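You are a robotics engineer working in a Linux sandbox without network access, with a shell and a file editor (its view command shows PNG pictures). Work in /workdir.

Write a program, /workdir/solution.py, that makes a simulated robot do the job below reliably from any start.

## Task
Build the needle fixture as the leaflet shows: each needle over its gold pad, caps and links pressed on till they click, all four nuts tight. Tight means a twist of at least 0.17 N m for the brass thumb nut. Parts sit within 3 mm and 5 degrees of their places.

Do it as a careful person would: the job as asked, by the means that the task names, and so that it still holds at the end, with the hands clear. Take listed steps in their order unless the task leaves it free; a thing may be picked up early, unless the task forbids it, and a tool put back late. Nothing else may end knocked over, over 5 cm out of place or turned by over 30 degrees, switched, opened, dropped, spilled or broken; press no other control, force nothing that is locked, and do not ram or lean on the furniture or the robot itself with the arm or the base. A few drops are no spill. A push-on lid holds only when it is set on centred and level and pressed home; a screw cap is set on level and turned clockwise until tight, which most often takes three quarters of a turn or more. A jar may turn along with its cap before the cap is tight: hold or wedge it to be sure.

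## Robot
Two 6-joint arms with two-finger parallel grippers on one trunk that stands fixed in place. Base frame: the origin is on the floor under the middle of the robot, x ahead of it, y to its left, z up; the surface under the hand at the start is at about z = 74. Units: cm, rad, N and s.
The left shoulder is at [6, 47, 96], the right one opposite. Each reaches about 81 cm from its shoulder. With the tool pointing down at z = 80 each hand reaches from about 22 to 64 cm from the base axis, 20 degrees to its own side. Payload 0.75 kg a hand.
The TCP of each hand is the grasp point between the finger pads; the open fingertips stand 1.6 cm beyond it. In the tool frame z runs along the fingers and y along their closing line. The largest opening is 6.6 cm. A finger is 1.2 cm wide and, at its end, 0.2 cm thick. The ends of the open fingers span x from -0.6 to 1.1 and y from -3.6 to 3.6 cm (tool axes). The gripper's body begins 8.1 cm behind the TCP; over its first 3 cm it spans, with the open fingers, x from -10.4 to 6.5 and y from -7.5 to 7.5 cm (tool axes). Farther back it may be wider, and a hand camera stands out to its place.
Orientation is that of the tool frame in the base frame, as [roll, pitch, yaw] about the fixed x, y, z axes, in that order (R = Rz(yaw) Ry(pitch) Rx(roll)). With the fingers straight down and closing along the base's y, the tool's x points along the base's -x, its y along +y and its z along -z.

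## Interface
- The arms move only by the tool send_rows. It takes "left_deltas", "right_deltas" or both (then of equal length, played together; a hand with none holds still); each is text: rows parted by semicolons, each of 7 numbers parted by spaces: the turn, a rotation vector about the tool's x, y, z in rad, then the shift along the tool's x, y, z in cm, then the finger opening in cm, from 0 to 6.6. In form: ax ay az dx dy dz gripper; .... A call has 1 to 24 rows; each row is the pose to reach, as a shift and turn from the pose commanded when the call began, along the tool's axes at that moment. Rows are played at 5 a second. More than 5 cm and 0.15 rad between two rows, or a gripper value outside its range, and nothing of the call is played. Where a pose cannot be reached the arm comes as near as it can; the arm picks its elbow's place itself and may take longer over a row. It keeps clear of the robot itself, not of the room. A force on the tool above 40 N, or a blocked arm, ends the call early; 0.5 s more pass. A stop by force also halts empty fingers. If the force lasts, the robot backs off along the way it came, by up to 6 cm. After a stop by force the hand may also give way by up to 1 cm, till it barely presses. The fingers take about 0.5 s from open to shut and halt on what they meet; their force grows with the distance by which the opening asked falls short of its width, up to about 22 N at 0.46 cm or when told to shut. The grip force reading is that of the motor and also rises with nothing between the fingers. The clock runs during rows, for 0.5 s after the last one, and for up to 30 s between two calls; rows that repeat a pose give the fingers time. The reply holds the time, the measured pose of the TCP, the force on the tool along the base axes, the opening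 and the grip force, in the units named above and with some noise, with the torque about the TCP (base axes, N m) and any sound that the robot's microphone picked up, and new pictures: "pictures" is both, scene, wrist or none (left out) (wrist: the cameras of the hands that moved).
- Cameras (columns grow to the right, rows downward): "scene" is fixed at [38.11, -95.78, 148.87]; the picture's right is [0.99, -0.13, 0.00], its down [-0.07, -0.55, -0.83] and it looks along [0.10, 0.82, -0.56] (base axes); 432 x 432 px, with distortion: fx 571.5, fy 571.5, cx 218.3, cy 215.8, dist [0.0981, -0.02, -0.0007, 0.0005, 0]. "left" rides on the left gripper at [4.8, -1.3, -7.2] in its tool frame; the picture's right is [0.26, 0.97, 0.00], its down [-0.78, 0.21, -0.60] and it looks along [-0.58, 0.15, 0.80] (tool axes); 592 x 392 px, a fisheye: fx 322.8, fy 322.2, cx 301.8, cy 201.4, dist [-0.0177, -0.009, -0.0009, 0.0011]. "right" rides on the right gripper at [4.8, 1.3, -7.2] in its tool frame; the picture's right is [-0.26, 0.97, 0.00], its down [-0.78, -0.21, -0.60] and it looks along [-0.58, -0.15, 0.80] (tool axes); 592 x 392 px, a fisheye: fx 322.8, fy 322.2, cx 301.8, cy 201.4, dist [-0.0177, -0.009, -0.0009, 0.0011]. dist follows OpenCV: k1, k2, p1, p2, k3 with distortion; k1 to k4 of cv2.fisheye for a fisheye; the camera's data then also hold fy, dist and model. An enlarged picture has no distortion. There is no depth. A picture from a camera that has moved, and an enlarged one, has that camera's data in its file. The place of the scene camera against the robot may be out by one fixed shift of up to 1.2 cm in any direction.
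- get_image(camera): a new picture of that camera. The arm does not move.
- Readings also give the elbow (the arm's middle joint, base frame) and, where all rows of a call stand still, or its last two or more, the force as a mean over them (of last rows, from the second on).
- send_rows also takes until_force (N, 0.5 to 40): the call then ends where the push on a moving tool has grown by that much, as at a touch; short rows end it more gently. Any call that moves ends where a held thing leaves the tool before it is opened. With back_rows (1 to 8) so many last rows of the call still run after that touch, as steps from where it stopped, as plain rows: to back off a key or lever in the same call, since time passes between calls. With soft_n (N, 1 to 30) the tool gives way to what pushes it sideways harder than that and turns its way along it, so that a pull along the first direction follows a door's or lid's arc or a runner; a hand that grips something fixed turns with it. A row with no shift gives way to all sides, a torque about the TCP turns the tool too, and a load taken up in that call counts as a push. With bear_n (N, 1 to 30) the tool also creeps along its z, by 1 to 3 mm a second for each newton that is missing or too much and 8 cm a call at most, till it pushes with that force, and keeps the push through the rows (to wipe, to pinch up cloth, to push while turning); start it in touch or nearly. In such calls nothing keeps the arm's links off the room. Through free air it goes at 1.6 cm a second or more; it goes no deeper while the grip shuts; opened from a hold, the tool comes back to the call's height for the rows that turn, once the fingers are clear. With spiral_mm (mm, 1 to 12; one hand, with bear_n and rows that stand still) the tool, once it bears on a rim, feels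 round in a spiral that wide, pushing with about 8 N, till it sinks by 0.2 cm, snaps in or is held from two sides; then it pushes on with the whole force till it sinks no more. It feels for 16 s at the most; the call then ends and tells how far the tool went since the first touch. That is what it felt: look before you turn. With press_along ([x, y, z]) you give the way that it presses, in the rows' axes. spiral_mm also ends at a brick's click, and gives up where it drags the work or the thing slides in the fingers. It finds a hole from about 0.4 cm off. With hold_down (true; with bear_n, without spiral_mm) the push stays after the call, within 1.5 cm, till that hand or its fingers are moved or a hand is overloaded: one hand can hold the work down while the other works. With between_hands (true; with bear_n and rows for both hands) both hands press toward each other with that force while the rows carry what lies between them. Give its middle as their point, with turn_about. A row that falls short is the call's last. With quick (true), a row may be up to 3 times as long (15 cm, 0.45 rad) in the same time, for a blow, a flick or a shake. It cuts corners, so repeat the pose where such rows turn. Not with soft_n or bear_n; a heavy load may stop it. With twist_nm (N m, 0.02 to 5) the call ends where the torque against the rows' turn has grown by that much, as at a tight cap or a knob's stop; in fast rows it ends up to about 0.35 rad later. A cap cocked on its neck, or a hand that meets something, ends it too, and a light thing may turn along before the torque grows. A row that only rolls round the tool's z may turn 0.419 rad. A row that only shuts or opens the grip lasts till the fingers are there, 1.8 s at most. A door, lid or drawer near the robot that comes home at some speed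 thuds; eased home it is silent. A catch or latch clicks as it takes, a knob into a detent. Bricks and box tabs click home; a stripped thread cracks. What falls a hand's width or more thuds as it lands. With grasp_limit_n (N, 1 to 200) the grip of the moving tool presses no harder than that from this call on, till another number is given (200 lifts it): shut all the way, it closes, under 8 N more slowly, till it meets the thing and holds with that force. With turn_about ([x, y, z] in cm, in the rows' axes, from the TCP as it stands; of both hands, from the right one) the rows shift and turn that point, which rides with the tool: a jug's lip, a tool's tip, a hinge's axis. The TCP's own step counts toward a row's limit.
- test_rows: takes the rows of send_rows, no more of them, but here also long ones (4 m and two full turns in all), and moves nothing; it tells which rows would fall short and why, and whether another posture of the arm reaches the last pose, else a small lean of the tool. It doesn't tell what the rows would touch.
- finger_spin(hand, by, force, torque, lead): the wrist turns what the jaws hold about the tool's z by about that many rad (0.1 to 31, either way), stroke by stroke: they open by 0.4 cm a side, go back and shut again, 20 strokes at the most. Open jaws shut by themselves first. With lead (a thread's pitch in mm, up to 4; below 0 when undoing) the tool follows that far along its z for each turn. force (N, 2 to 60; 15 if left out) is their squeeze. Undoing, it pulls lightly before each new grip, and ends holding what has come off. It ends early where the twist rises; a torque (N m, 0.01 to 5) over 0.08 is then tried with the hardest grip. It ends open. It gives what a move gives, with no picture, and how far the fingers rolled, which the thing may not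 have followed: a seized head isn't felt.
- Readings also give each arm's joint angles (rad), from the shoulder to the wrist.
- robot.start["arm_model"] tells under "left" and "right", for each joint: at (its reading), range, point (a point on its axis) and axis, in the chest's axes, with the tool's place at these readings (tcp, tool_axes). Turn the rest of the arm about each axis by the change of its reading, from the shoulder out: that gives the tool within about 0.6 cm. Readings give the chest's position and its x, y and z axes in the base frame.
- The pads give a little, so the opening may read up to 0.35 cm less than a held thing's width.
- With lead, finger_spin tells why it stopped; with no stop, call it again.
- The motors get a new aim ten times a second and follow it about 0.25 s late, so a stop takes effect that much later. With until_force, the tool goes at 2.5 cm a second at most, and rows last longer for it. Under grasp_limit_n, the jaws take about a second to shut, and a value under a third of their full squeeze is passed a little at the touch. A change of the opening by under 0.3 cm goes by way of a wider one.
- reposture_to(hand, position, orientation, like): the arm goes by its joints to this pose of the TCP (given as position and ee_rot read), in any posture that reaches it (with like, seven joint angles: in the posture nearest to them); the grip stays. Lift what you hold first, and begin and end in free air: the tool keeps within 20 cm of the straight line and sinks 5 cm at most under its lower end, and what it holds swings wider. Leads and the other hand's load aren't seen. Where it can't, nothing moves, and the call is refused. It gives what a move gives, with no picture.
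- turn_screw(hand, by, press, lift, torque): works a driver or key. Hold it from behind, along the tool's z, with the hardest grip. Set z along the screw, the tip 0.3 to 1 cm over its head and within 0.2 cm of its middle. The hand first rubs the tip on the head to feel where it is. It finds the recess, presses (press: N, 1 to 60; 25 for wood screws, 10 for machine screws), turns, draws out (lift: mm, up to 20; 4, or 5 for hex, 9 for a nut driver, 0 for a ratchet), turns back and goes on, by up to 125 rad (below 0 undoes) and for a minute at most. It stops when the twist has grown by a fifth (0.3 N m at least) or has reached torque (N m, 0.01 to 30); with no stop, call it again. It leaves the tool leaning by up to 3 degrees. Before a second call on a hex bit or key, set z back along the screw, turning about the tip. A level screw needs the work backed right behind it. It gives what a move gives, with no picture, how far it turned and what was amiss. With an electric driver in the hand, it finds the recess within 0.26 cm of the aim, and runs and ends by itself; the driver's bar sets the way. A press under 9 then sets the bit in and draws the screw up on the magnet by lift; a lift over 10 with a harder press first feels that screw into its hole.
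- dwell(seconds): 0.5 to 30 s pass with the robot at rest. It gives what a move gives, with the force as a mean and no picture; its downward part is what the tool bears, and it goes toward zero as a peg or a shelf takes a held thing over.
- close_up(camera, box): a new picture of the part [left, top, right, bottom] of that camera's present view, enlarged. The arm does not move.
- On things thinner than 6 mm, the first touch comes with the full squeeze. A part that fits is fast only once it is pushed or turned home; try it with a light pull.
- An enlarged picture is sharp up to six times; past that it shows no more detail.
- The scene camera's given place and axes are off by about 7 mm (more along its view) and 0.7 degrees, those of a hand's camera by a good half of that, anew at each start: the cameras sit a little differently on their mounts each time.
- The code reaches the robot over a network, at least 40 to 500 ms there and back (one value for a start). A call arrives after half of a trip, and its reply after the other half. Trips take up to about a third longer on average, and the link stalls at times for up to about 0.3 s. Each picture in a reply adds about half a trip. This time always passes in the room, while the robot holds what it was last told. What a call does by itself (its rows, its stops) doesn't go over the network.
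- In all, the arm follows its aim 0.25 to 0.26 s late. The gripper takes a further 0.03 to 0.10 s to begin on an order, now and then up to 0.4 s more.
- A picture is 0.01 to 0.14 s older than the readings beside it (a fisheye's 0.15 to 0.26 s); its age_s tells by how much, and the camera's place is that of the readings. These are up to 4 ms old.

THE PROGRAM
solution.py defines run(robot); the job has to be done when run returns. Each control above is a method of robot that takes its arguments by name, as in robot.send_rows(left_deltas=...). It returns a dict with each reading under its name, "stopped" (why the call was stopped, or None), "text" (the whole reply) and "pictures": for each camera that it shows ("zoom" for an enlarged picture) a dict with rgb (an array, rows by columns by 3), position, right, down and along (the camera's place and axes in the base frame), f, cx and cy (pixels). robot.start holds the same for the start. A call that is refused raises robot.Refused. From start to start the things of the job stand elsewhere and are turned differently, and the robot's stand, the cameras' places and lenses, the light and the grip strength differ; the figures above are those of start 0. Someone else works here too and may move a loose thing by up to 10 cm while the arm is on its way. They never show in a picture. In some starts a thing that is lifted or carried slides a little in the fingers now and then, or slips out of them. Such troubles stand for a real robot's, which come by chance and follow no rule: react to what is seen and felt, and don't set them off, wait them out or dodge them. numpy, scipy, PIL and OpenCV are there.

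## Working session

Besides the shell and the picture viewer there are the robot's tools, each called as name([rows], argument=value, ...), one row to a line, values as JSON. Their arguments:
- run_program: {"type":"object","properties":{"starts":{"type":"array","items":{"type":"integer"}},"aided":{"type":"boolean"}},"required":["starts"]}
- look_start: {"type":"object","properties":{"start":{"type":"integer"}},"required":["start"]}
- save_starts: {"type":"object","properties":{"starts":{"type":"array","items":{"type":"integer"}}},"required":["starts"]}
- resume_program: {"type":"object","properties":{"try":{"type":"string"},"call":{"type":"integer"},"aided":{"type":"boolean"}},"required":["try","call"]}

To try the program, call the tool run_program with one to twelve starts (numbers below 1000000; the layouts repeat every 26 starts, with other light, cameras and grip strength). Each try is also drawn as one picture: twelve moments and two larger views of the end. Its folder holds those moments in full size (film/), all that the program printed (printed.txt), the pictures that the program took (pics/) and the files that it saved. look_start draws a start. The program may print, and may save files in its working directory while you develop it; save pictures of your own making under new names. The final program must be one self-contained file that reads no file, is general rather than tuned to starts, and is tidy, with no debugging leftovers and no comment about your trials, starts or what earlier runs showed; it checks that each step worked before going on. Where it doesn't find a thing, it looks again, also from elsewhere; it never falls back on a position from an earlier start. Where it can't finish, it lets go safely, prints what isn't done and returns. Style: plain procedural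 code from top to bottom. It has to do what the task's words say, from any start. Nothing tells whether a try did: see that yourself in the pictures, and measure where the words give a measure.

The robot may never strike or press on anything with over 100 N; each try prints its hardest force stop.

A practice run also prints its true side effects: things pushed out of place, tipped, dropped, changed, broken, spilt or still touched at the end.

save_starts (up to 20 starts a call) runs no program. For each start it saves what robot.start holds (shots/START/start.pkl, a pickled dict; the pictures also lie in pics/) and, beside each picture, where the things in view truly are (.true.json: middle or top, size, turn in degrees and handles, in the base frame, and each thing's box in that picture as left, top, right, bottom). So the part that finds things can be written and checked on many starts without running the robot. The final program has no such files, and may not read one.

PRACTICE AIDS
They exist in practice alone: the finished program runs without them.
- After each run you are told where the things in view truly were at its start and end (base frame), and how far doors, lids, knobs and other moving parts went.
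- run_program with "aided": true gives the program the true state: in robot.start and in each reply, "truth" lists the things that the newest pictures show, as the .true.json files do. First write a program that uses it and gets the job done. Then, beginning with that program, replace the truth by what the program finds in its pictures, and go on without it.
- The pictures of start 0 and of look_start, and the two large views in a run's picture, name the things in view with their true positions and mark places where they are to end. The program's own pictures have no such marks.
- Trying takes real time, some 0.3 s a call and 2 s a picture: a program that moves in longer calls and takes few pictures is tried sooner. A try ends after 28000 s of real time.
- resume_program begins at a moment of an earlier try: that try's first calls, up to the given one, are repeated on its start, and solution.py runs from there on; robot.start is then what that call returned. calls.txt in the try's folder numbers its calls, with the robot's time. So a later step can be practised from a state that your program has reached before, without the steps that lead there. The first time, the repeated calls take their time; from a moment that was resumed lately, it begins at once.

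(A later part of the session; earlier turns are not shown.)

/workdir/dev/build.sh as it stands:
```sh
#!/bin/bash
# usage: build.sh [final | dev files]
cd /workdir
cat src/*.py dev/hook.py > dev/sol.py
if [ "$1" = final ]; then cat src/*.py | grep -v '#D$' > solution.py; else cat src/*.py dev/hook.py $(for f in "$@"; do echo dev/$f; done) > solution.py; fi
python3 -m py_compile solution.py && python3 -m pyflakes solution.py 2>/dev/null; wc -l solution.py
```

View /workdir/pics/a.png

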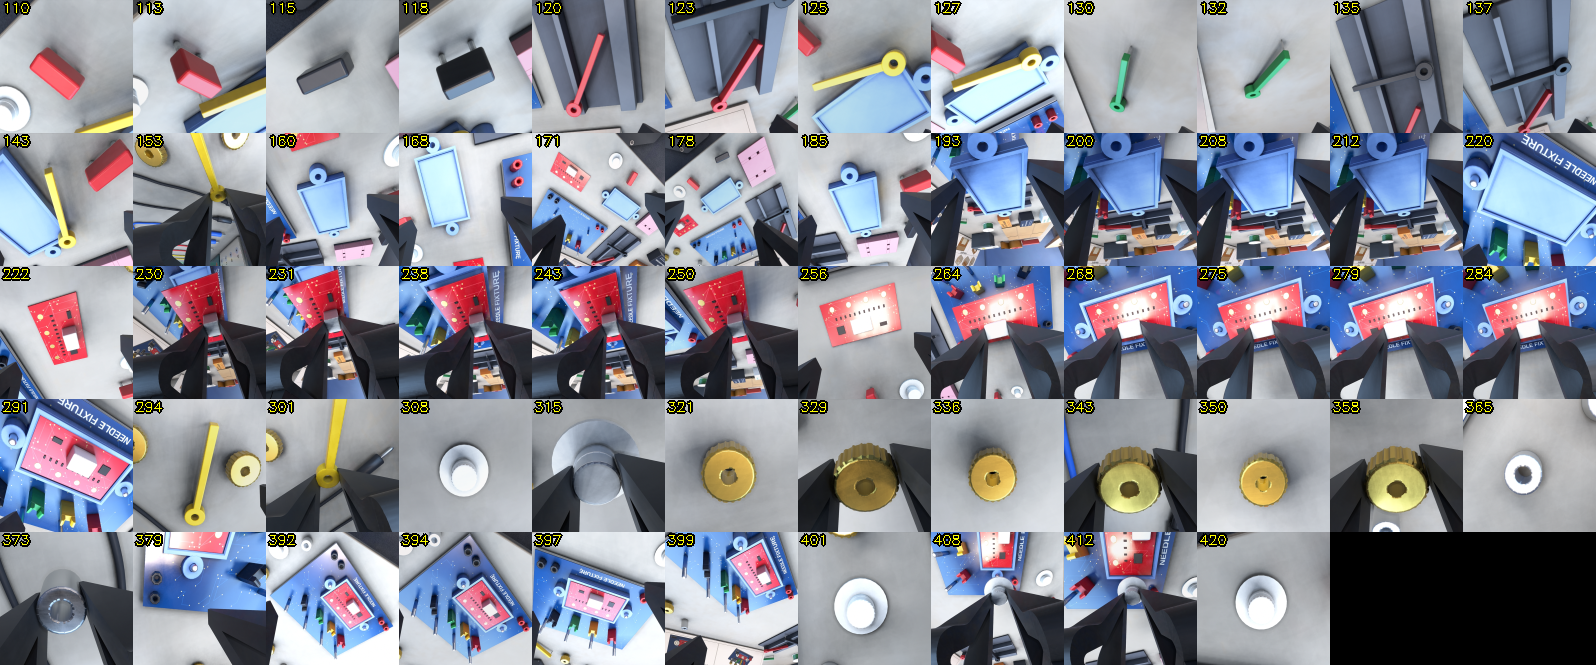

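```bash
cd /workdir; dev/build.sh final; python3 dev/lint.py | head -1; awk 'length>120' solution.py; grep -c -E "#D|note\(|TAG|LOG\[" solution.py; diff dev/final_032.py solution.py
```

```text
2580 solution.py
undefined set()
0
823,824c823,833
< def move_over(robot, arm, tip, grip=None):
<     """Goes up, across and down to tip."""
---
> def lowered(arm, q, tops):
>     """Joint angles under q at which the hand and its part just clear the heights in tops."""
>     tip, held = true_tip(arm, q), arm["held"]
>     points = apply(tip, np.r_[hand_points()[0], apply(held["pose"], body_of(SHAPES[held["kind"]]))])
>     spare = (points[:, 2] - TABLE - tops[cells_of(points)]).min()
>     lower = joints_for(arm, raised(tip, -max(0.0, spare)), q)
>     return lower if margin_of(arm, lower) > -0.1 else q
> 
> 
> def move_over(robot, arm, tip, grip=None, tops=None):
>     """Goes up, across and down to tip; with a map of heights to clear, no higher than it must."""
828c837
<     path, down = way_up(arm, arm["q"]), way_up(arm, end)[::-1]
---
>     up, down = way_up(arm, arm["q"]), way_up(arm, end)[::-1]
830c839
<         follow(robot, arm, path)
---
>         follow(robot, arm, up)
832,836c841,846
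<         path = [arm["q"]]
<     start, change = path[-1], down[0] - path[-1]
<     for t in np.linspace(0, 1, int(np.abs(change).max() / 0.5) + 2)[1:-1]:
<         path.append(way_up(arm, start + t * change)[-1])
<     follow(robot, arm, path + down, 4.0, grip)
---
>         up = [arm["q"]]
>     spacing = 0.5 if tops is None else [0.06, 0.08, 0.1, 0.25, 0.25, 0.25]
>     count = int(np.abs((down[0] - up[-1]) / spacing).max()) + 2
>     across = [way_up(arm, q)[-1] for q in np.linspace(up[-1], down[0], count)]
>     path = up + across[1:-1] + down if tops is None else [lowered(arm, q, tops) for q in across] + [end]
>     follow(robot, arm, path, 4.0, grip)
1237c1247,1250
<     """How sure it is that a part lies at pose: its edges and colour show, end where it ends, and it is borne."""
---
>     """How sure it is that a part lies at pose: its edges and colour show, end where it ends, and it is borne.
> 
>     A nut on its head shows most edges of an upright one, so an upright one has to agree clearly better.
>     """
1249a1263,1265
>     if kind == "nut" and pose[2, 2] > 0.9:
>         upended = make_out(views, kind, [pose @ frame(2 * middle_of(shape), rot([np.pi, 0, 0]))], 0.3)
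>         merit -= np.interp(merit - merit_of(views, kind, upended), [0.1, 0.16], [0.4, 0.0])
1990a2007,2013
> def carry(robot, bench, arm, tip):
>     """Takes the held part to tip; a round one is kept low, since it rolls away after a long fall."""
>     things = heights(on_base(bench, bench["plate"]) + shapes_of(bench["parts"]))
>     tops = widened(np.maximum(things.clip(2.0) + 1.3, bench["clutter"] + 1.0), 3.0)
>     move_over(robot, arm, tip, None, None if SHAPES[arm["held"]["kind"]]["period"] else tops)
> 
> 
2030c2053
<     move_over(robot, arm, raised(laying(arm, pose), 3.0))
---
>     carry(robot, bench, arm, raised(laying(arm, pose), 3.0))
2157,2158c2180,2182
<     if not sink_to(robot, arm, tip, offset, entry - 1.3, True):
<         return False
---
>     for depth in (1.3, 2.1) if kind == "pillar" else (1.3,):
>         if not sink_to(robot, arm, tip, offset, entry - depth, True):
>             return False
2169c2193
<     move_over(robot, arm, lifted(bench["plate"] @ goal @ inv(as_taken)))
---
>     carry(robot, bench, arm, lifted(bench["plate"] @ goal @ inv(as_taken)))
2228a2253,2258
> def along_stud(view, seat):
>     """The merit and the pose of a pillar that hangs on its stud somewhere over its seat."""
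>     poses = [make_out([view], "pillar", [raised(seat, height)], 0.1, 0.15) for height in np.arange(0.5, 4.0, 0.5)]
>     return max([(merit_of([view], "pillar", pose), pose) for pose in poses], key=lambda item: item[0])
> 
> 
2245a2276,2277
>         elif kind == "pillar":
>             merit, pose = along_stud(view, seen @ flat_frame(*goal))
2297,2298c2329,2331
<     """Takes the leaflet's next part and fits it, or brings it to where that can be done."""
<     step = kind, _, _ = STEPS[len(bench["fitted"])]
---
>     """Takes the leaflet's next part, first one that is in the way, and fits it or brings it to a better place."""
>     step = kind, goal, _ = STEPS[len(bench["fitted"])]
>     site = apply(bench["plate"], goal[:3])
2299a2333
>     parts = [part for part in parts if np.linalg.norm((place_of(part) - site)[:2]) < 1.5] or parts
```

run_program(starts=[128,113,124,127,130,132,134,136,138,140,142,144], aided=false)

```text
start 128: the program ran to its end; ended at 1910 s after 1017 calls; force stops 0; side effects: none; picture: runs/033_start128/film.png
truly, at the start (base frame, cm): fixture base middle [60.5, 3.5, 76.5], turned -90.0 degrees; board nest middle [47.6, 10.4, 74.6], turned -86.0 degrees; red test board middle [46.4, -6.8, 74.8], turned -115.0 degrees; steel pillar middle [44.7, -14.4, 75.2], turned 49.0 degrees; red needle arm middle [49.4, 7.9, 75.0], turned 6.0 degrees; steel pillar middle [36.7, 2.1, 75.2], turned -153.0 degrees; yellow needle arm middle [55.9, 25.8, 75.9], turned -4.0 degrees; steel pillar middle [35.9, -1.7, 75.2], turned -47.0 degrees; green needle arm middle [42.6, 14.4, 74.9], turned 90.0 degrees; steel pillar middle [56.2, -17.3, 75.2], turned -123.0 degrees; black needle arm middle [69.5, 27.4, 76.1],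 turned -159.0 degrees; white retaining cap middle [39.3, 8.6, 74.8], turned -154.0 degrees; white retaining cap middle [38.1, -14.2, 74.8], turned 177.0 degrees; brass thumb nut middle [55.8, -11.0, 75.0], turned -140.0 degrees; brass thumb nut middle [66.0, -13.4, 75.0], turned 65.0 degrees; brass thumb nut middle [48.2, -22.8, 75.0], turned -178.0 degrees
truly, at the end (base frame, cm): fixture base middle [42.4, -13.2, 76.5], turned -93.0 degrees; board nest middle [39.4, -13.0, 75.7], turned -93.0 degrees; red test board middle [39.4, -13.0, 76.9], turned -93.0 degrees; steel pillar middle [47.7, -11.1, 76.3], turned 71.0 degrees; red needle arm middle [44.8, -8.1, 77.3], turned -60.0 degrees; steel pillar middle [47.9, -6.3, 76.3], turned 155.0 degrees; yellow needle arm middle [44.7, -11.5, 77.3], turned -81.0 degrees; steel pillar middle [47.2, -20.7, 76.3], turned -59.0 degrees; green needle arm middle [44.5, -15.1, 77.3], turned -105.0 degrees; steel pillar middle [47.4, -15.9, 76.3], turned -71.0 degrees; black needle arm middle [44.2, -18.6, 77.3], turned -126.0 degrees; white retaining cap middle [39.0, -18.6, 77.2], turned -114.0 degrees; white retaining cap middle [39.7, -7.4, 77.2], turned 81.0 degrees; brass thumb nut middle [47.1, -20.7, 79.4], turned 54.0 degrees; brass thumb nut middle [47.4, -15.9, 79.4], turned 39.0 degrees; brass thumb nut middle [48.0, -6.3, 79.4], turned -69.0 degrees
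Trying again: no room to set the nest down
Trying again: stopped in row 10 (right hand): the held thing left the tool; the commanded pose is now the measured one
The fixture is built.

start 113: the program ran to its end; ended at 1781 s after 979 calls; force stops 0; side effects: none; picture: runs/033_start113/film.png
truly, at the start (base frame, cm): fixture base middle [55.5, 8.5, 76.5], turned -90.0 degrees; board nest middle [39.5, 15.7, 74.6], turned -97.0 degrees; red test board middle [42.9, 1.9, 74.8], turned -95.0 degrees; steel pillar middle [59.6, -10.8, 75.2], turned -71.0 degrees; red needle arm middle [52.9, 34.2, 74.5], turned -83.0 degrees; steel pillar middle [31.3, 12.9, 75.2], turned 99.0 degrees; yellow needle arm middle [64.9, 34.4, 74.5], turned 2.0 degrees; steel pillar middle [44.8, -7.0, 75.2], turned 12.0 degrees; green needle arm middle [58.7, 22.9, 75.2], turned 131.0 degrees; steel pillar middle [65.0, -4.4, 75.2], turned -87.0 degrees; black needle arm middle [52.2, 26.3, 75.9], turned 0.0 degrees; white retaining cap middle [32.5, 20.9, 74.8], turned 2.0 degrees; white retaining cap middle [34.3, -5.9, 74.8], turned -162.0 degrees; brass thumb nut middle [54.0, -8.1, 75.0], turned -163.0 degrees; brass thumb nut middle [36.6, -12.2, 75.0], turned -19.0 degrees; brass thumb nut middle [40.5, -16.8, 75.0], turned 3.0 degrees
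truly, at the end (base frame, cm): fixture base middle [38.2, -9.4, 76.5], turned -101.0 degrees; board nest middle [35.3, -8.9, 75.7], turned 79.0 degrees; red test board middle [35.3, -8.9, 76.9], turned -101.0 degrees; steel pillar middle [43.8, -8.0, 76.3], turned 43.0 degrees; red needle arm middle [41.3, -4.6, 77.3], turned -68.0 degrees; steel pillar middle [42.8, -12.7, 76.3], turned -137.0 degrees; yellow needle arm middle [40.6, -8.1, 77.3], turned -89.0 degrees; steel pillar middle [44.7, -3.3, 76.3], turned -30.0 degrees; green needle arm middle [40.0, -11.5, 77.3], turned -113.0 degrees; steel pillar middle [41.9, -17.4, 76.3], turned -123.0 degrees; black needle arm middle [39.4, -15.0, 77.3], turned -133.0 degrees; white retaining cap middle [34.2, -14.3, 77.2], turned 170.0 degrees; white retaining cap middle [36.3, -3.3, 77.2], turned 98.0 degrees; brass thumb nut middle [42.8, -12.7, 79.4], turned -179.0 degrees; brass thumb nut middle [43.7, -8.0, 79.4], turned 49.0 degrees; brass thumb nut middle [41.9, -17.5, 79.4], turned -139.0 degrees
Trying again: the black link won't go in
The fixture is built.

start 124: the program ran to its end; ended at 1854 s after 865 calls; force stops 0; side effects: nj arm1 is still touched; picture: runs/033_start124/film.png
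truly, at the start (base frame, cm): fixture base middle [55.5, -1.5, 76.5], turned -90.0 degrees; board nest middle [39.2, 0.3, 74.6], turned -88.0 degrees; red test board middle [40.5, -12.1, 74.8], turned 0.0 degrees; steel pillar middle [46.6, -27.1, 75.2], turned -110.0 degrees; red needle arm middle [59.6, 15.1, 75.9], turned 159.0 degrees; steel pillar middle [57.4, -20.4, 75.2], turned 134.0 degrees; yellow needle arm middle [40.8, 4.9, 75.6], turned 92.0 degrees; steel pillar middle [65.3, -5.0, 75.2], turned 175.0 degrees; green needle arm middle [44.6, 24.9, 74.5], turned 87.0 degrees; steel pillar middle [57.6, -15.5, 75.2], turned -165.0 degrees; black needle arm middle [52.2, 16.3, 75.9], turned 0.0 degrees; white retaining cap middle [32.7, 5.9, 74.8], turned 9.0 degrees; white retaining cap middle [32.6, -15.7, 74.8], turned 19.0 degrees; brass thumb nut middle [65.4, -18.2, 75.0], turned -60.0 degrees; brass thumb nut middle [45.8, -20.1, 75.0], turned 148.0 degrees; brass thumb nut middle [61.5, -23.1, 75.0], turned -78.0 degrees
truly, at the end (base frame, cm): fixture base middle [41.0, -14.2, 76.5], turned -112.0 degrees; board nest middle [38.3, -13.1, 75.7], turned -112.0 degrees; red test board middle [38.3, -13.0, 76.9], turned -112.0 degrees; steel pillar middle [46.7, -14.0, 76.3], turned 106.0 degrees; red needle arm middle [45.0, -10.1, 77.3], turned -80.0 degrees; steel pillar middle [44.9, -18.4, 76.3], turned -68.0 degrees; yellow needle arm middle [37.1, -0.6, 90.4], turned 145.0 degrees; steel pillar middle [43.1, -22.8, 76.3], turned 155.0 degrees; green needle arm middle [44.6, 24.9, 74.5], turned 87.0 degrees; steel pillar middle [48.6, -9.4, 76.3], turned -120.0 degrees; black needle arm middle [52.2, 16.3, 75.9], turned 0.0 degrees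; white retaining cap middle [36.1, -18.3, 77.2], turned -176.0 degrees; white retaining cap middle [40.3, -7.9, 77.2], turned -78.0 degrees; brass thumb nut middle [65.4, -18.2, 75.0], turned -60.0 degrees; brass thumb nut middle [55.2, -24.1, 75.0], turned 72.0 degrees; brass thumb nut middle [61.5, -23.1, 75.0], turned -78.0 degrees
Trying again: the yellow arm doesn't lie as it did
Trying again: the yellow arm doesn't lie as it did
Trying again: the yellow arm doesn't lie as it did
Trying again: the yellow arm doesn't lie as it did
Trying again: something lies where the yellow arm was to go
Trying again: out of the right arm's reach
Trying again: out of the right arm's reach
Trying again: out of the right arm's reach
Trying again: out of the right arm's reach
Trying again: out of the right arm's reach
Trying again: out of the right arm's reach
Trying again: out of the right arm's reach
Trying again: something lies where the yellow arm was to go
Trying again: out of the right arm's reach
Trying again: something lies where the yellow arm was to go
Trying again: something lies where the yellow arm was to go
Trying again: something lies where the yellow arm was to go
Trying again: something lies where the yellow arm was to go
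Trying again: something lies where the yellow arm was to go
Trying again: something lies where the yellow arm was to go
Trying again: something lies where the yellow arm was to go
Trying again: something lies where the yellow arm was to go
Trying again: out of the right arm's reach
Trying again: something lies where the yellow arm was to go
Trying again: something lies where the yellow arm was to go
Trying again: out of the right arm's reach
Trying again: something lies where the yellow arm was to go
Not done: yellow arm, green arm, black arm, nut, nut, nut, nut

start 127: the program ran to its end; ended at 1927 s after 917 calls; force stops 0; side effects: none; picture: runs/033_start127/film.png
truly, at the start (base frame, cm): fixture base middle [55.5, 3.5, 76.5], turned -90.0 degrees; board nest middle [39.8, 10.7, 74.6], turned -84.0 degrees; red test board middle [39.2, -2.8, 74.8], turned -123.0 degrees; steel pillar middle [42.0, -13.9, 75.2], turned -145.0 degrees; red needle arm middle [40.1, 30.5, 74.5], turned -94.0 degrees; steel pillar middle [46.4, -10.8, 75.2], turned 82.0 degrees; yellow needle arm middle [45.5, 16.5, 75.1], turned 176.0 degrees; steel pillar middle [31.7, -5.2, 75.2], turned -23.0 degrees; green needle arm middle [63.7, 24.7, 75.9], turned -167.0 degrees; steel pillar middle [53.7, -17.8, 75.2], turned 178.0 degrees; black needle arm middle [52.2, 21.3, 75.9], turned 0.0 degrees; white retaining cap middle [31.3, 6.4, 74.8], turned 161.0 degrees; white retaining cap middle [35.8, -12.0, 74.8], turned 94.0 degrees; brass thumb nut middle [32.7, -18.9, 75.0], turned 71.0 degrees; brass thumb nut middle [49.7, -23.1, 75.0], turned -124.0 degrees; brass thumb nut middle [58.1, -15.5, 75.0], turned 131.0 degrees
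truly, at the end (base frame, cm): fixture base middle [39.6, -11.2, 76.5], turned -108.0 degrees; board nest middle [36.8, -10.2, 75.7], turned 72.0 degrees; red test board middle [36.9, -10.2, 76.9], turned -108.0 degrees; steel pillar middle [45.3, -10.5, 76.3], turned 65.0 degrees; red needle arm middle [43.3, -6.8, 77.3], turned -75.0 degrees; steel pillar middle [42.4, -19.6, 76.3], turned -16.0 degrees; yellow needle arm middle [42.3, -10.2, 77.3], turned -96.0 degrees; steel pillar middle [43.8, -15.0, 76.3], turned -140.0 degrees; green needle arm middle [41.1, -13.6, 77.3], turned -120.0 degrees; steel pillar middle [46.7, -6.0, 76.3], turned -65.0 degrees; black needle arm middle [40.0, -16.9, 77.3], turned -140.0 degrees; white retaining cap middle [35.0, -15.6, 77.2], turned -37.0 degrees; white retaining cap middle [38.5, -4.9, 77.2], turned 165.0 degrees; brass thumb nut middle [46.8, -5.9, 79.4], turned 39.0 degrees; brass thumb nut middle [43.8, -15.1, 79.4], turned -70.0 degrees; brass thumb nut middle [42.3, -19.6, 79.4], turned -176.0 degrees
The fixture is built.

start 130: the program ran to its end; ended at 1635 s after 892 calls; force stops 0; side effects: none; picture: runs/033_start130/film.png
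truly, at the start (base frame, cm): fixture base middle [55.5, -1.5, 76.5], turned -90.0 degrees; board nest middle [40.9, 4.7, 74.6], turned -87.0 degrees; red test board middle [40.1, -11.9, 74.8], turned -126.0 degrees; steel pillar middle [41.7, -26.0, 75.2], turned -49.0 degrees; red needle arm middle [57.5, 15.7, 75.9], turned -1.0 degrees; steel pillar middle [33.0, -15.9, 75.2], turned 176.0 degrees; yellow needle arm middle [51.3, 14.7, 75.9], turned -168.0 degrees; steel pillar middle [47.5, -27.9, 75.2], turned -116.0 degrees; green needle arm middle [64.0, 19.3, 75.9], turned -169.0 degrees; steel pillar middle [55.3, -17.3, 75.2], turned 155.0 degrees; black needle arm middle [33.3, 7.7, 74.5], turned -18.0 degrees; white retaining cap middle [33.0, -2.4, 74.8], turned -99.0 degrees; white retaining cap middle [50.0, -17.4, 74.8], turned -72.0 degrees; brass thumb nut middle [59.6, -24.0, 75.0], turned -5.0 degrees; brass thumb nut middle [39.8, -21.0, 75.0], turned -9.0 degrees; brass thumb nut middle [32.5, -20.9, 75.0], turned 22.0 degrees
truly, at the end (base frame, cm): fixture base middle [43.4, -16.2, 76.5], turned -101.0 degrees; board nest middle [40.5, -15.6, 75.7], turned -101.0 degrees; red test board middle [40.5, -15.6, 76.9], turned -101.0 degrees; steel pillar middle [47.2, -24.1, 76.3], turned -48.0 degrees; red needle arm middle [46.5, -11.3, 77.3], turned -68.0 degrees; steel pillar middle [49.9, -10.0, 76.3], turned -176.0 degrees; yellow needle arm middle [45.9, -14.8, 77.3], turned -89.0 degrees; steel pillar middle [48.1, -19.4, 76.3], turned -113.0 degrees; green needle arm middle [45.2, -18.3, 77.3], turned -113.0 degrees; steel pillar middle [48.9, -14.8, 76.3], turned 130.0 degrees; black needle arm middle [44.5, -21.7, 77.3],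 turned -132.0 degrees; white retaining cap middle [41.5, -10.1, 77.2], turned 71.0 degrees; white retaining cap middle [39.4, -21.1, 77.2], turned 81.0 degrees; brass thumb nut middle [47.2, -24.2, 79.4], turned 11.0 degrees; brass thumb nut middle [49.8, -10.0, 79.4], turned 52.0 degrees; brass thumb nut middle [48.1, -19.5, 79.4], turned 43.0 degrees
The fixture is built.

start 132: the program ran to its end; ended at 1825 s after 953 calls; force stops 0; side effects: none; picture: runs/033_start132/film.png
truly, at the start (base frame, cm): fixture base middle [60.5, -6.5, 76.5], turned -90.0 degrees; board nest middle [44.4, -7.3, 74.6], turned 6.0 degrees; red test board middle [39.6, -17.5, 74.8], turned -75.0 degrees; steel pillar middle [48.3, -32.1, 75.2], turned 167.0 degrees; red needle arm middle [45.6, 1.0, 74.5], turned -51.0 degrees; steel pillar middle [71.2, -22.1, 75.2], turned 89.0 degrees; yellow needle arm middle [52.6, 11.8, 75.9], turned 0.0 degrees; steel pillar middle [45.9, -18.3, 75.2], turned 9.0 degrees; green needle arm middle [38.1, 20.0, 74.5], turned 87.0 degrees; steel pillar middle [73.4, -29.0, 75.2], turned -160.0 degrees; black needle arm middle [60.2, 10.2, 75.6], turned -69.0 degrees; white retaining cap middle [49.5, 20.1, 74.8], turned 27.0 degrees; white retaining cap middle [62.6, -29.7, 74.8], turned 1.0 degrees; brass thumb nut middle [58.4, -24.6, 75.0], turned -124.0 degrees; brass thumb nut middle [47.5, -22.5, 75.0], turned 121.0 degrees; brass thumb nut middle [65.7, -22.5, 75.0], turned -163.0 degrees
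truly, at the end (base frame, cm): fixture base middle [45.6, -19.0, 76.5], turned -111.0 degrees; board nest middle [42.9, -17.9, 75.7], turned 69.0 degrees; red test board middle [42.9, -17.8, 76.9], turned -112.0 degrees; steel pillar middle [51.4, -18.6, 76.3], turned 55.0 degrees; red needle arm middle [49.5, -14.8, 77.3], turned -79.0 degrees; steel pillar middle [47.9, -27.5, 76.3], turned 17.0 degrees; yellow needle arm middle [48.3, -18.1, 77.3], turned -100.0 degrees; steel pillar middle [53.1, -14.2, 76.3], turned -33.0 degrees; green needle arm middle [47.0, -21.4, 77.3], turned -123.0 degrees; steel pillar middle [49.6, -23.0, 76.3], turned -174.0 degrees; black needle arm middle [45.7, -24.7, 77.3], turned -144.0 degrees; white retaining cap middle [40.8, -23.1, 77.2], turned 125.0 degrees; white retaining cap middle [44.9, -12.6, 77.2], turned -50.0 degrees; brass thumb nut middle [53.1, -14.1, 79.4], turned -157.0 degrees; brass thumb nut middle [51.3, -18.6, 79.4], turned 170.0 degrees; brass thumb nut middle [47.8, -27.6, 79.4], turned -158.0 degrees
Trying again: the fingers didn't get hold of the pillar
Trying again: the pillar won't go in
Trying again: the fingers didn't get hold of the black arm
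The fixture is built.

start 134: the program ran to its end; ended at 1665 s after 997 calls; force stops 0; side effects: none; picture: runs/033_start134/film.png
truly, at the start (base frame, cm): fixture base middle [55.5, -1.5, 76.5], turned -90.0 degrees; board nest middle [41.5, 3.7, 74.6], turned -87.0 degrees; red test board middle [41.0, -9.0, 74.8], turned -94.0 degrees; steel pillar middle [32.2, 8.5, 75.2], turned -148.0 degrees; red needle arm middle [57.1, 16.8, 75.9], turned -49.0 degrees; steel pillar middle [46.5, -16.2, 75.2], turned 48.0 degrees; yellow needle arm middle [42.6, 8.9, 75.0], turned -28.0 degrees; steel pillar middle [31.0, -15.5, 75.2], turned 2.0 degrees; green needle arm middle [59.9, 25.3, 74.5], turned -179.0 degrees; steel pillar middle [63.2, -24.6, 75.2], turned -156.0 degrees; black needle arm middle [63.8, 19.5, 76.1], turned 175.0 degrees; white retaining cap middle [33.6, -6.7, 74.8], turned -108.0 degrees; white retaining cap middle [34.2, -26.5, 74.8], turned -6.0 degrees; brass thumb nut middle [39.5, -25.3, 75.0], turned -156.0 degrees; brass thumb nut middle [51.5, -25.0, 75.0], turned 9.0 degrees; brass thumb nut middle [41.9, -18.9, 75.0], turned -84.0 degrees
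truly, at the end (base frame, cm): fixture base middle [41.6, -13.7, 76.5], turned -106.0 degrees; board nest middle [38.7, -12.9, 75.7], turned -106.0 degrees; red test board middle [38.8, -12.8, 76.9], turned -106.0 degrees; steel pillar middle [45.9, -17.5, 76.3], turned -30.0 degrees; red needle arm middle [45.2, -9.3, 77.3], turned -73.0 degrees; steel pillar middle [47.2, -12.9, 76.3], turned -124.0 degrees; yellow needle arm middle [44.2, -12.7, 77.3], turned -94.0 degrees; steel pillar middle [48.6, -8.2, 76.3], turned -119.0 degrees; green needle arm middle [42.8, -16.9, 78.2], turned -99.0 degrees; steel pillar middle [44.5, -22.1, 76.3], turned 79.0 degrees; black needle arm middle [63.8, 19.5, 76.1], turned 175.0 degrees; white retaining cap middle [40.2, -7.5, 77.2], turned 5.0 degrees; white retaining cap middle [37.1, -18.3, 77.2], turned -36.0 degrees; brass thumb nut middle [40.2, -28.1, 75.0], turned -170.0 degrees; brass thumb nut middle [51.5, -25.0, 75.0], turned 9.0 degrees; brass thumb nut middle [48.9, -28.5, 75.0], turned -74.0 degrees
Trying again: stopped in row 2 (left hand): the held thing left the tool; the commanded pose is now the measured one
Trying again: stopped in row 5 (right hand): the held thing left the tool; the commanded pose is now the measured one
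Trying again: the green arm isn't in place
Trying again: the green arm doesn't lie as it did
Stopped: no green arm is to be found
Not done: green arm, black arm, nut, nut, nut, nut

start 136: the program ran to its end; ended at 1919 s after 971 calls; force stops 0; side effects: none; picture: runs/033_start136/film.png
truly, at the start (base frame, cm): fixture base middle [55.5, 8.5, 76.5], turned -90.0 degrees; board nest middle [38.0, 14.4, 74.6], turned -90.0 degrees; red test board middle [57.0, -9.2, 74.8], turned -76.0 degrees; steel pillar middle [49.2, -11.4, 75.2], turned 150.0 degrees; red needle arm middle [56.6, 25.5, 75.9], turned -154.0 degrees; steel pillar middle [41.8, -14.9, 75.2], turned -49.0 degrees; yellow needle arm middle [49.1, 26.6, 75.9], turned 11.0 degrees; steel pillar middle [56.3, -18.5, 75.2], turned -108.0 degrees; green needle arm middle [64.0, 36.1, 75.6], turned 172.0 degrees; steel pillar middle [32.0, -4.9, 75.2], turned -46.0 degrees; black needle arm middle [37.7, 18.7, 75.1], turned -52.0 degrees; white retaining cap middle [43.9, -0.9, 74.8], turned -23.0 degrees; white retaining cap middle [38.0, -6.4, 74.8], turned 113.0 degrees; brass thumb nut middle [50.4, -16.1, 75.0], turned 121.0 degrees; brass thumb nut middle [36.7, -16.1, 75.0], turned -173.0 degrees; brass thumb nut middle [36.3, 2.1, 75.0], turned -124.0 degrees
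truly, at the end (base frame, cm): fixture base middle [38.9, -1.5, 76.5], turned -78.0 degrees; board nest middle [36.0, -2.0, 75.7], turned 102.0 degrees; red test board middle [36.0, -2.0, 76.9], turned -78.0 degrees; steel pillar middle [43.5, 2.0, 76.3], turned -167.0 degrees; red needle arm middle [56.6, 25.5, 75.9], turned -154.0 degrees; steel pillar middle [39.7, -21.4, 75.0], turned -176.0 degrees; yellow needle arm middle [49.1, 26.6, 75.9], turned 11.0 degrees; steel pillar middle [44.5, -2.7, 76.3], turned 116.0 degrees; green needle arm middle [64.0, 36.1, 75.6], turned 172.0 degrees; steel pillar middle [42.5, 6.7, 76.3], turned -84.0 degrees; black needle arm middle [55.2, -14.0, 74.5], turned -43.0 degrees; white retaining cap middle [37.2, -7.6, 77.2], turned 156.0 degrees; white retaining cap middle [34.8, 3.4, 77.2], turned 51.0 degrees; brass thumb nut middle [40.4, -29.8, 75.0], turned 95.0 degrees; brass thumb nut middle [45.8, -30.3, 75.0], turned 119.0 degrees; brass thumb nut middle [36.4, 19.8, 75.2], turned 142.0 degrees
Trying again: stopped in row 5 (right hand): the held thing left the tool; the commanded pose is now the measured one
Trying again: stopped in row 8 (right hand): the held thing left the tool; the commanded pose is now the measured one
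Trying again: stopped in row 10 (right hand): the held thing left the tool; the commanded pose is now the measured one
Trying again: stopped in row 10 (right hand): the held thing left the tool; the commanded pose is now the measured one
Trying again: stopped in row 10 (right hand): the held thing left the tool; the commanded pose is now the measured one
Trying again: stopped in row 8 (right hand): the held thing left the tool; the commanded pose is now the measured one
Trying again: no way to move the pillar
Trying again: the fingers didn't get hold of the pillar
Trying again: no way to move the pillar
Trying again: no way to move the pillar
Trying again: no way to move the pillar
Trying again: no way to move the pillar
Trying again: no way to move the pillar
Trying again: no way to move the pillar
Trying again: no way to move the pillar
Trying again: no way to move the pillar
Trying again: no way to move the pillar
Trying again: no way to move the pillar
Trying again: no way to move the pillar
Trying again: no way to move the pillar
Trying again: no way to move the pillar
Trying again: no way to move the pillar
Trying again: no way to move the pillar
Not done: pillar, red arm, yellow arm, green arm, black arm, nut, nut, nut, nut

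start 138: the program ran to its end; ended at 914 s after 547 calls; force stops 0; side effects: none; picture: runs/033_start138/film.png
truly, at the start (base frame, cm): fixture base middle [55.5, -1.5, 76.5], turned -90.0 degrees; board nest middle [41.5, 3.7, 74.6], turned -87.0 degrees; red test board middle [40.8, -11.3, 74.8], turned -98.0 degrees; steel pillar middle [52.2, -22.3, 75.2], turned 131.0 degrees; red needle arm middle [68.5, 26.4, 74.5], turned -63.0 degrees; steel pillar middle [63.9, -16.2, 75.2], turned -117.0 degrees; yellow needle arm middle [43.0, 9.0, 75.4], turned 30.0 degrees; steel pillar middle [56.7, -23.1, 75.2], turned -38.0 degrees; green needle arm middle [60.9, 14.6, 76.0], turned -9.0 degrees; steel pillar middle [46.7, -16.7, 75.2], turned -160.0 degrees; black needle arm middle [52.2, 16.3, 75.9], turned 0.0 degrees; white retaining cap middle [32.7, 4.4, 74.8], turned -107.0 degrees; white retaining cap middle [33.7, -2.8, 74.8], turned -24.0 degrees; brass thumb nut middle [41.9, -24.6, 75.0], turned 7.0 degrees; brass thumb nut middle [34.1, -11.8, 75.0], turned -51.0 degrees; brass thumb nut middle [56.3, -17.5, 75.0], turned -170.0 degrees
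truly, at the end (base frame, cm): fixture base middle [40.6, -13.0, 76.5], turned -112.0 degrees; board nest middle [37.9, -11.9, 75.7], turned -112.0 degrees; red test board middle [37.9, -11.9, 76.9], turned -112.0 degrees; steel pillar middle [52.2, -22.3, 75.2], turned 131.0 degrees; red needle arm middle [68.5, 26.4, 74.5], turned -63.0 degrees; steel pillar middle [63.9, -16.2, 75.2], turned -117.0 degrees; yellow needle arm middle [46.3, 3.9, 74.6], turned 89.0 degrees; steel pillar middle [56.7, -23.1, 75.2], turned -38.0 degrees; green needle arm middle [60.9, 14.6, 76.0], turned -9.0 degrees; steel pillar middle [48.2, -39.9, 75.2], turned -176.0 degrees; black needle arm middle [52.2, 16.3, 75.9], turned 0.0 degrees; white retaining cap middle [35.7, -17.1, 77.2], turned 33.0 degrees; white retaining cap middle [39.9, -6.7, 77.2], turned 14.0 degrees; brass thumb nut middle [44.7, -28.0, 75.0], turned 117.0 degrees; brass thumb nut middle [53.4, -27.7, 75.0], turned -137.0 degrees; brass thumb nut middle [43.0, -39.7, 75.0], turned -12.0 degrees
Trying again: the red link doesn't lie as it did
Stopped: no red link is to be found
Not done: red link, black link, pillar, pillar, pillar, pillar, red arm, yellow arm, green arm, black arm, nut, nut, nut, nut

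start 140: the program ran to its end; ended at 2009 s after 939 calls; force stops 0; side effects: none; picture: runs/033_start140/film.png
truly, at the start (base frame, cm): fixture base middle [55.5, -1.5, 76.5], turned -90.0 degrees; board nest middle [41.4, 3.6, 74.6], turned -91.0 degrees; red test board middle [42.2, -10.0, 74.8], turned -80.0 degrees; steel pillar middle [30.5, -18.4, 75.2], turned 81.0 degrees; red needle arm middle [55.4, 19.6, 75.9], turned 179.0 degrees; steel pillar middle [38.9, -26.9, 75.2], turned 159.0 degrees; yellow needle arm middle [47.6, 16.8, 75.9], turned 0.0 degrees; steel pillar middle [56.0, -22.3, 75.2], turned -57.0 degrees; green needle arm middle [61.7, 21.9, 75.6], turned 125.0 degrees; steel pillar middle [50.9, -17.1, 75.2], turned -136.0 degrees; black needle arm middle [51.3, 18.9, 75.9], turned -175.0 degrees; white retaining cap middle [35.0, 0.5, 74.8], turned -90.0 degrees; white retaining cap middle [31.8, 6.0, 74.8], turned -115.0 degrees; brass thumb nut middle [34.8, -5.7, 75.0], turned -3.0 degrees; brass thumb nut middle [61.1, -19.4, 75.0], turned 42.0 degrees; brass thumb nut middle [39.6, -21.3, 75.0], turned -21.0 degrees
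truly, at the end (base frame, cm): fixture base middle [40.7, -14.0, 76.5], turned -110.0 degrees; board nest middle [38.0, -13.0, 75.7], turned -110.0 degrees; red test board middle [38.0, -12.9, 76.9], turned -110.0 degrees; steel pillar middle [43.2, -22.5, 76.3], turned -102.0 degrees; red needle arm middle [44.6, -9.8, 77.3], turned -77.0 degrees; steel pillar middle [48.1, -9.0, 76.3], turned 9.0 degrees; yellow needle arm middle [43.4, -13.1, 77.3], turned -98.0 degrees; steel pillar middle [44.8, -18.0, 76.3], turned 171.0 degrees; green needle arm middle [42.3, -16.4, 77.3], turned -122.0 degrees; steel pillar middle [46.4, -13.5, 76.3], turned -115.0 degrees; black needle arm middle [41.0, -19.6, 77.3], turned -142.0 degrees; white retaining cap middle [39.8, -7.7, 77.2], turned -141.0 degrees; white retaining cap middle [36.0, -18.2, 77.2], turned -31.0 degrees; brass thumb nut middle [48.1, -9.0, 79.4], turned 7.0 degrees; brass thumb nut middle [43.2, -22.5, 79.4], turned -3.0 degrees; brass thumb nut middle [46.4, -13.5, 79.4], turned 35.0 degrees
Trying again: stopped in row 5 (right hand): the held thing left the tool; the commanded pose is now the measured one
Trying again: the nut doesn't lie as it did
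The fixture is built.

start 142: the program ran to its end; ended at 1198 s after 697 calls; force stops 0; side effects: none; picture: runs/033_start142/film.png
truly, at the start (base frame, cm): fixture base middle [55.5, -11.5, 76.5], turned -90.0 degrees; board nest middle [42.7, -8.4, 74.6], turned -83.0 degrees; red test board middle [37.2, -22.8, 74.8], turned -9.0 degrees; steel pillar middle [40.0, -34.7, 75.2], turned 140.0 degrees; red needle arm middle [61.6, 6.3, 74.7], turned 92.0 degrees; steel pillar middle [45.2, -19.7, 75.2], turned -163.0 degrees; yellow needle arm middle [33.5, -10.0, 74.5], turned -53.0 degrees; steel pillar middle [64.5, -30.3, 75.2], turned -123.0 degrees; green needle arm middle [62.7, 14.2, 74.5], turned -70.0 degrees; steel pillar middle [44.0, -37.1, 75.2], turned 14.0 degrees; black needle arm middle [52.2, 6.3, 75.9], turned 0.0 degrees; white retaining cap middle [33.6, -31.3, 74.8], turned -25.0 degrees; white retaining cap middle [35.0, -16.1, 74.8], turned -90.0 degrees; brass thumb nut middle [54.0, -32.9, 75.0], turned 17.0 degrees; brass thumb nut middle [51.9, -27.2, 75.0], turned 18.0 degrees; brass thumb nut middle [45.1, -25.9, 75.0], turned 145.0 degrees
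truly, at the end (base frame, cm): fixture base middle [45.1, -19.2, 76.5], turned -106.0 degrees; board nest middle [42.2, -18.3, 75.7], turned 74.0 degrees; red test board middle [42.3, -18.3, 76.9], turned -106.0 degrees; steel pillar middle [50.7, -18.4, 76.3], turned 79.0 degrees; red needle arm middle [66.6, 1.7, 74.7], turned 107.0 degrees; steel pillar middle [49.4, -23.0, 76.3], turned 149.0 degrees; yellow needle arm middle [33.5, -10.0, 74.5], turned -53.0 degrees; steel pillar middle [48.1, -27.6, 76.3], turned 73.0 degrees; green needle arm middle [62.2, 15.4, 74.6], turned -163.0 degrees; steel pillar middle [52.1, -13.8, 76.3], turned 43.0 degrees; black needle arm middle [63.2, 0.4, 75.9], turned -41.0 degrees; white retaining cap middle [43.8, -13.0, 77.2], turned 18.0 degrees; white retaining cap middle [40.6, -23.7, 77.2], turned -16.0 degrees; brass thumb nut middle [54.0, -32.9, 75.0], turned 17.0 degrees; brass thumb nut middle [40.6, -2.7, 75.0], turned -148.0 degrees; brass thumb nut middle [48.4, -35.4, 75.0], turned 51.0 degrees
Trying again: the fingers didn't get hold of the red link
Trying again: the fingers didn't get hold of the red arm
Trying again: the fingers didn't get hold of the red arm
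Trying again: the fingers didn't get hold of the red arm
Trying again: the fingers didn't get hold of the red arm
Trying again: the fingers didn't get hold of the red arm
Trying again: the fingers didn't get hold of the red arm
Trying again: the fingers didn't get hold of the red arm
Trying again: the fingers didn't get hold of the red arm
Trying again: the fingers didn't get hold of the red arm
Trying again: out of the left arm's reach
Trying again: the fingers didn't get hold of the red arm
Trying again: out of the left arm's reach
Trying again: the fingers didn't get hold of the red arm
Trying again: out of the left arm's reach
Trying again: no way to move the red arm
Trying again: no way to move the red arm
Trying again: no way to move the red arm
Trying again: no way to move the red arm
Trying again: no way to move the red arm
Trying again: no way to move the red arm
Not done: red arm, yellow arm, green arm, black arm, nut, nut, nut, nut

start 144: the program ran to its end; ended at 1731 s after 932 calls; force stops 0; side effects: none; picture: runs/033_start144/film.png
truly, at the start (base frame, cm): fixture base middle [55.5, -1.5, 76.5], turned -90.0 degrees; board nest middle [41.5, 3.7, 74.6], turned -87.0 degrees; red test board middle [40.5, -14.2, 74.8], turned -97.0 degrees; steel pillar middle [54.3, -17.5, 75.2], turned 88.0 degrees; red needle arm middle [56.8, 16.3, 75.9], turned 0.0 degrees; steel pillar middle [37.2, -29.2, 75.2], turned -48.0 degrees; yellow needle arm middle [39.2, -1.3, 75.1], turned 13.0 degrees; steel pillar middle [48.8, -17.4, 75.2], turned -80.0 degrees; green needle arm middle [64.8, 25.3, 74.5], turned 168.0 degrees; steel pillar middle [68.7, -17.6, 75.2], turned 170.0 degrees; black needle arm middle [51.0,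 18.0, 75.9], turned 144.0 degrees; white retaining cap middle [33.3, 3.6, 74.8], turned 29.0 degrees; white retaining cap middle [35.2, 11.2, 74.8], turned 89.0 degrees; brass thumb nut middle [44.2, -24.9, 75.0], turned 130.0 degrees; brass thumb nut middle [31.9, -2.7, 75.0], turned -167.0 degrees; brass thumb nut middle [33.3, -18.0, 75.0], turned -26.0 degrees
truly, at the end (base frame, cm): fixture base middle [43.1, -17.1, 76.5], turned -92.0 degrees; board nest middle [40.2, -16.9, 75.7], turned -92.0 degrees; red test board middle [40.2, -16.9, 76.9], turned -92.0 degrees; steel pillar middle [48.6, -10.1, 76.3], turned 157.0 degrees; red needle arm middle [45.4, -11.9, 77.3], turned -60.0 degrees; steel pillar middle [48.3, -19.7, 76.3], turned -92.0 degrees; yellow needle arm middle [45.4, -15.4, 77.3], turned -80.0 degrees; steel pillar middle [48.4, -14.9, 76.3], turned 114.0 degrees; green needle arm middle [45.2, -18.9, 77.3], turned -105.0 degrees; steel pillar middle [48.0, -24.4, 76.3], turned 176.0 degrees; black needle arm middle [45.1, -22.5, 77.3], turned -124.0 degrees; white retaining cap middle [40.3, -11.4, 77.2], turned -108.0 degrees; white retaining cap middle [39.9, -22.6, 77.2], turned -91.0 degrees; brass thumb nut middle [48.6, -10.1, 79.4], turned 171.0 degrees; brass thumb nut middle [48.4, -14.9, 79.4], turned 176.0 degrees; brass thumb nut middle [48.0, -24.5, 79.4], turned 15.0 degrees
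Trying again: stopped in row 20 (right hand): the held thing left the tool; the commanded pose is now the measured one
The fixture is built.
```

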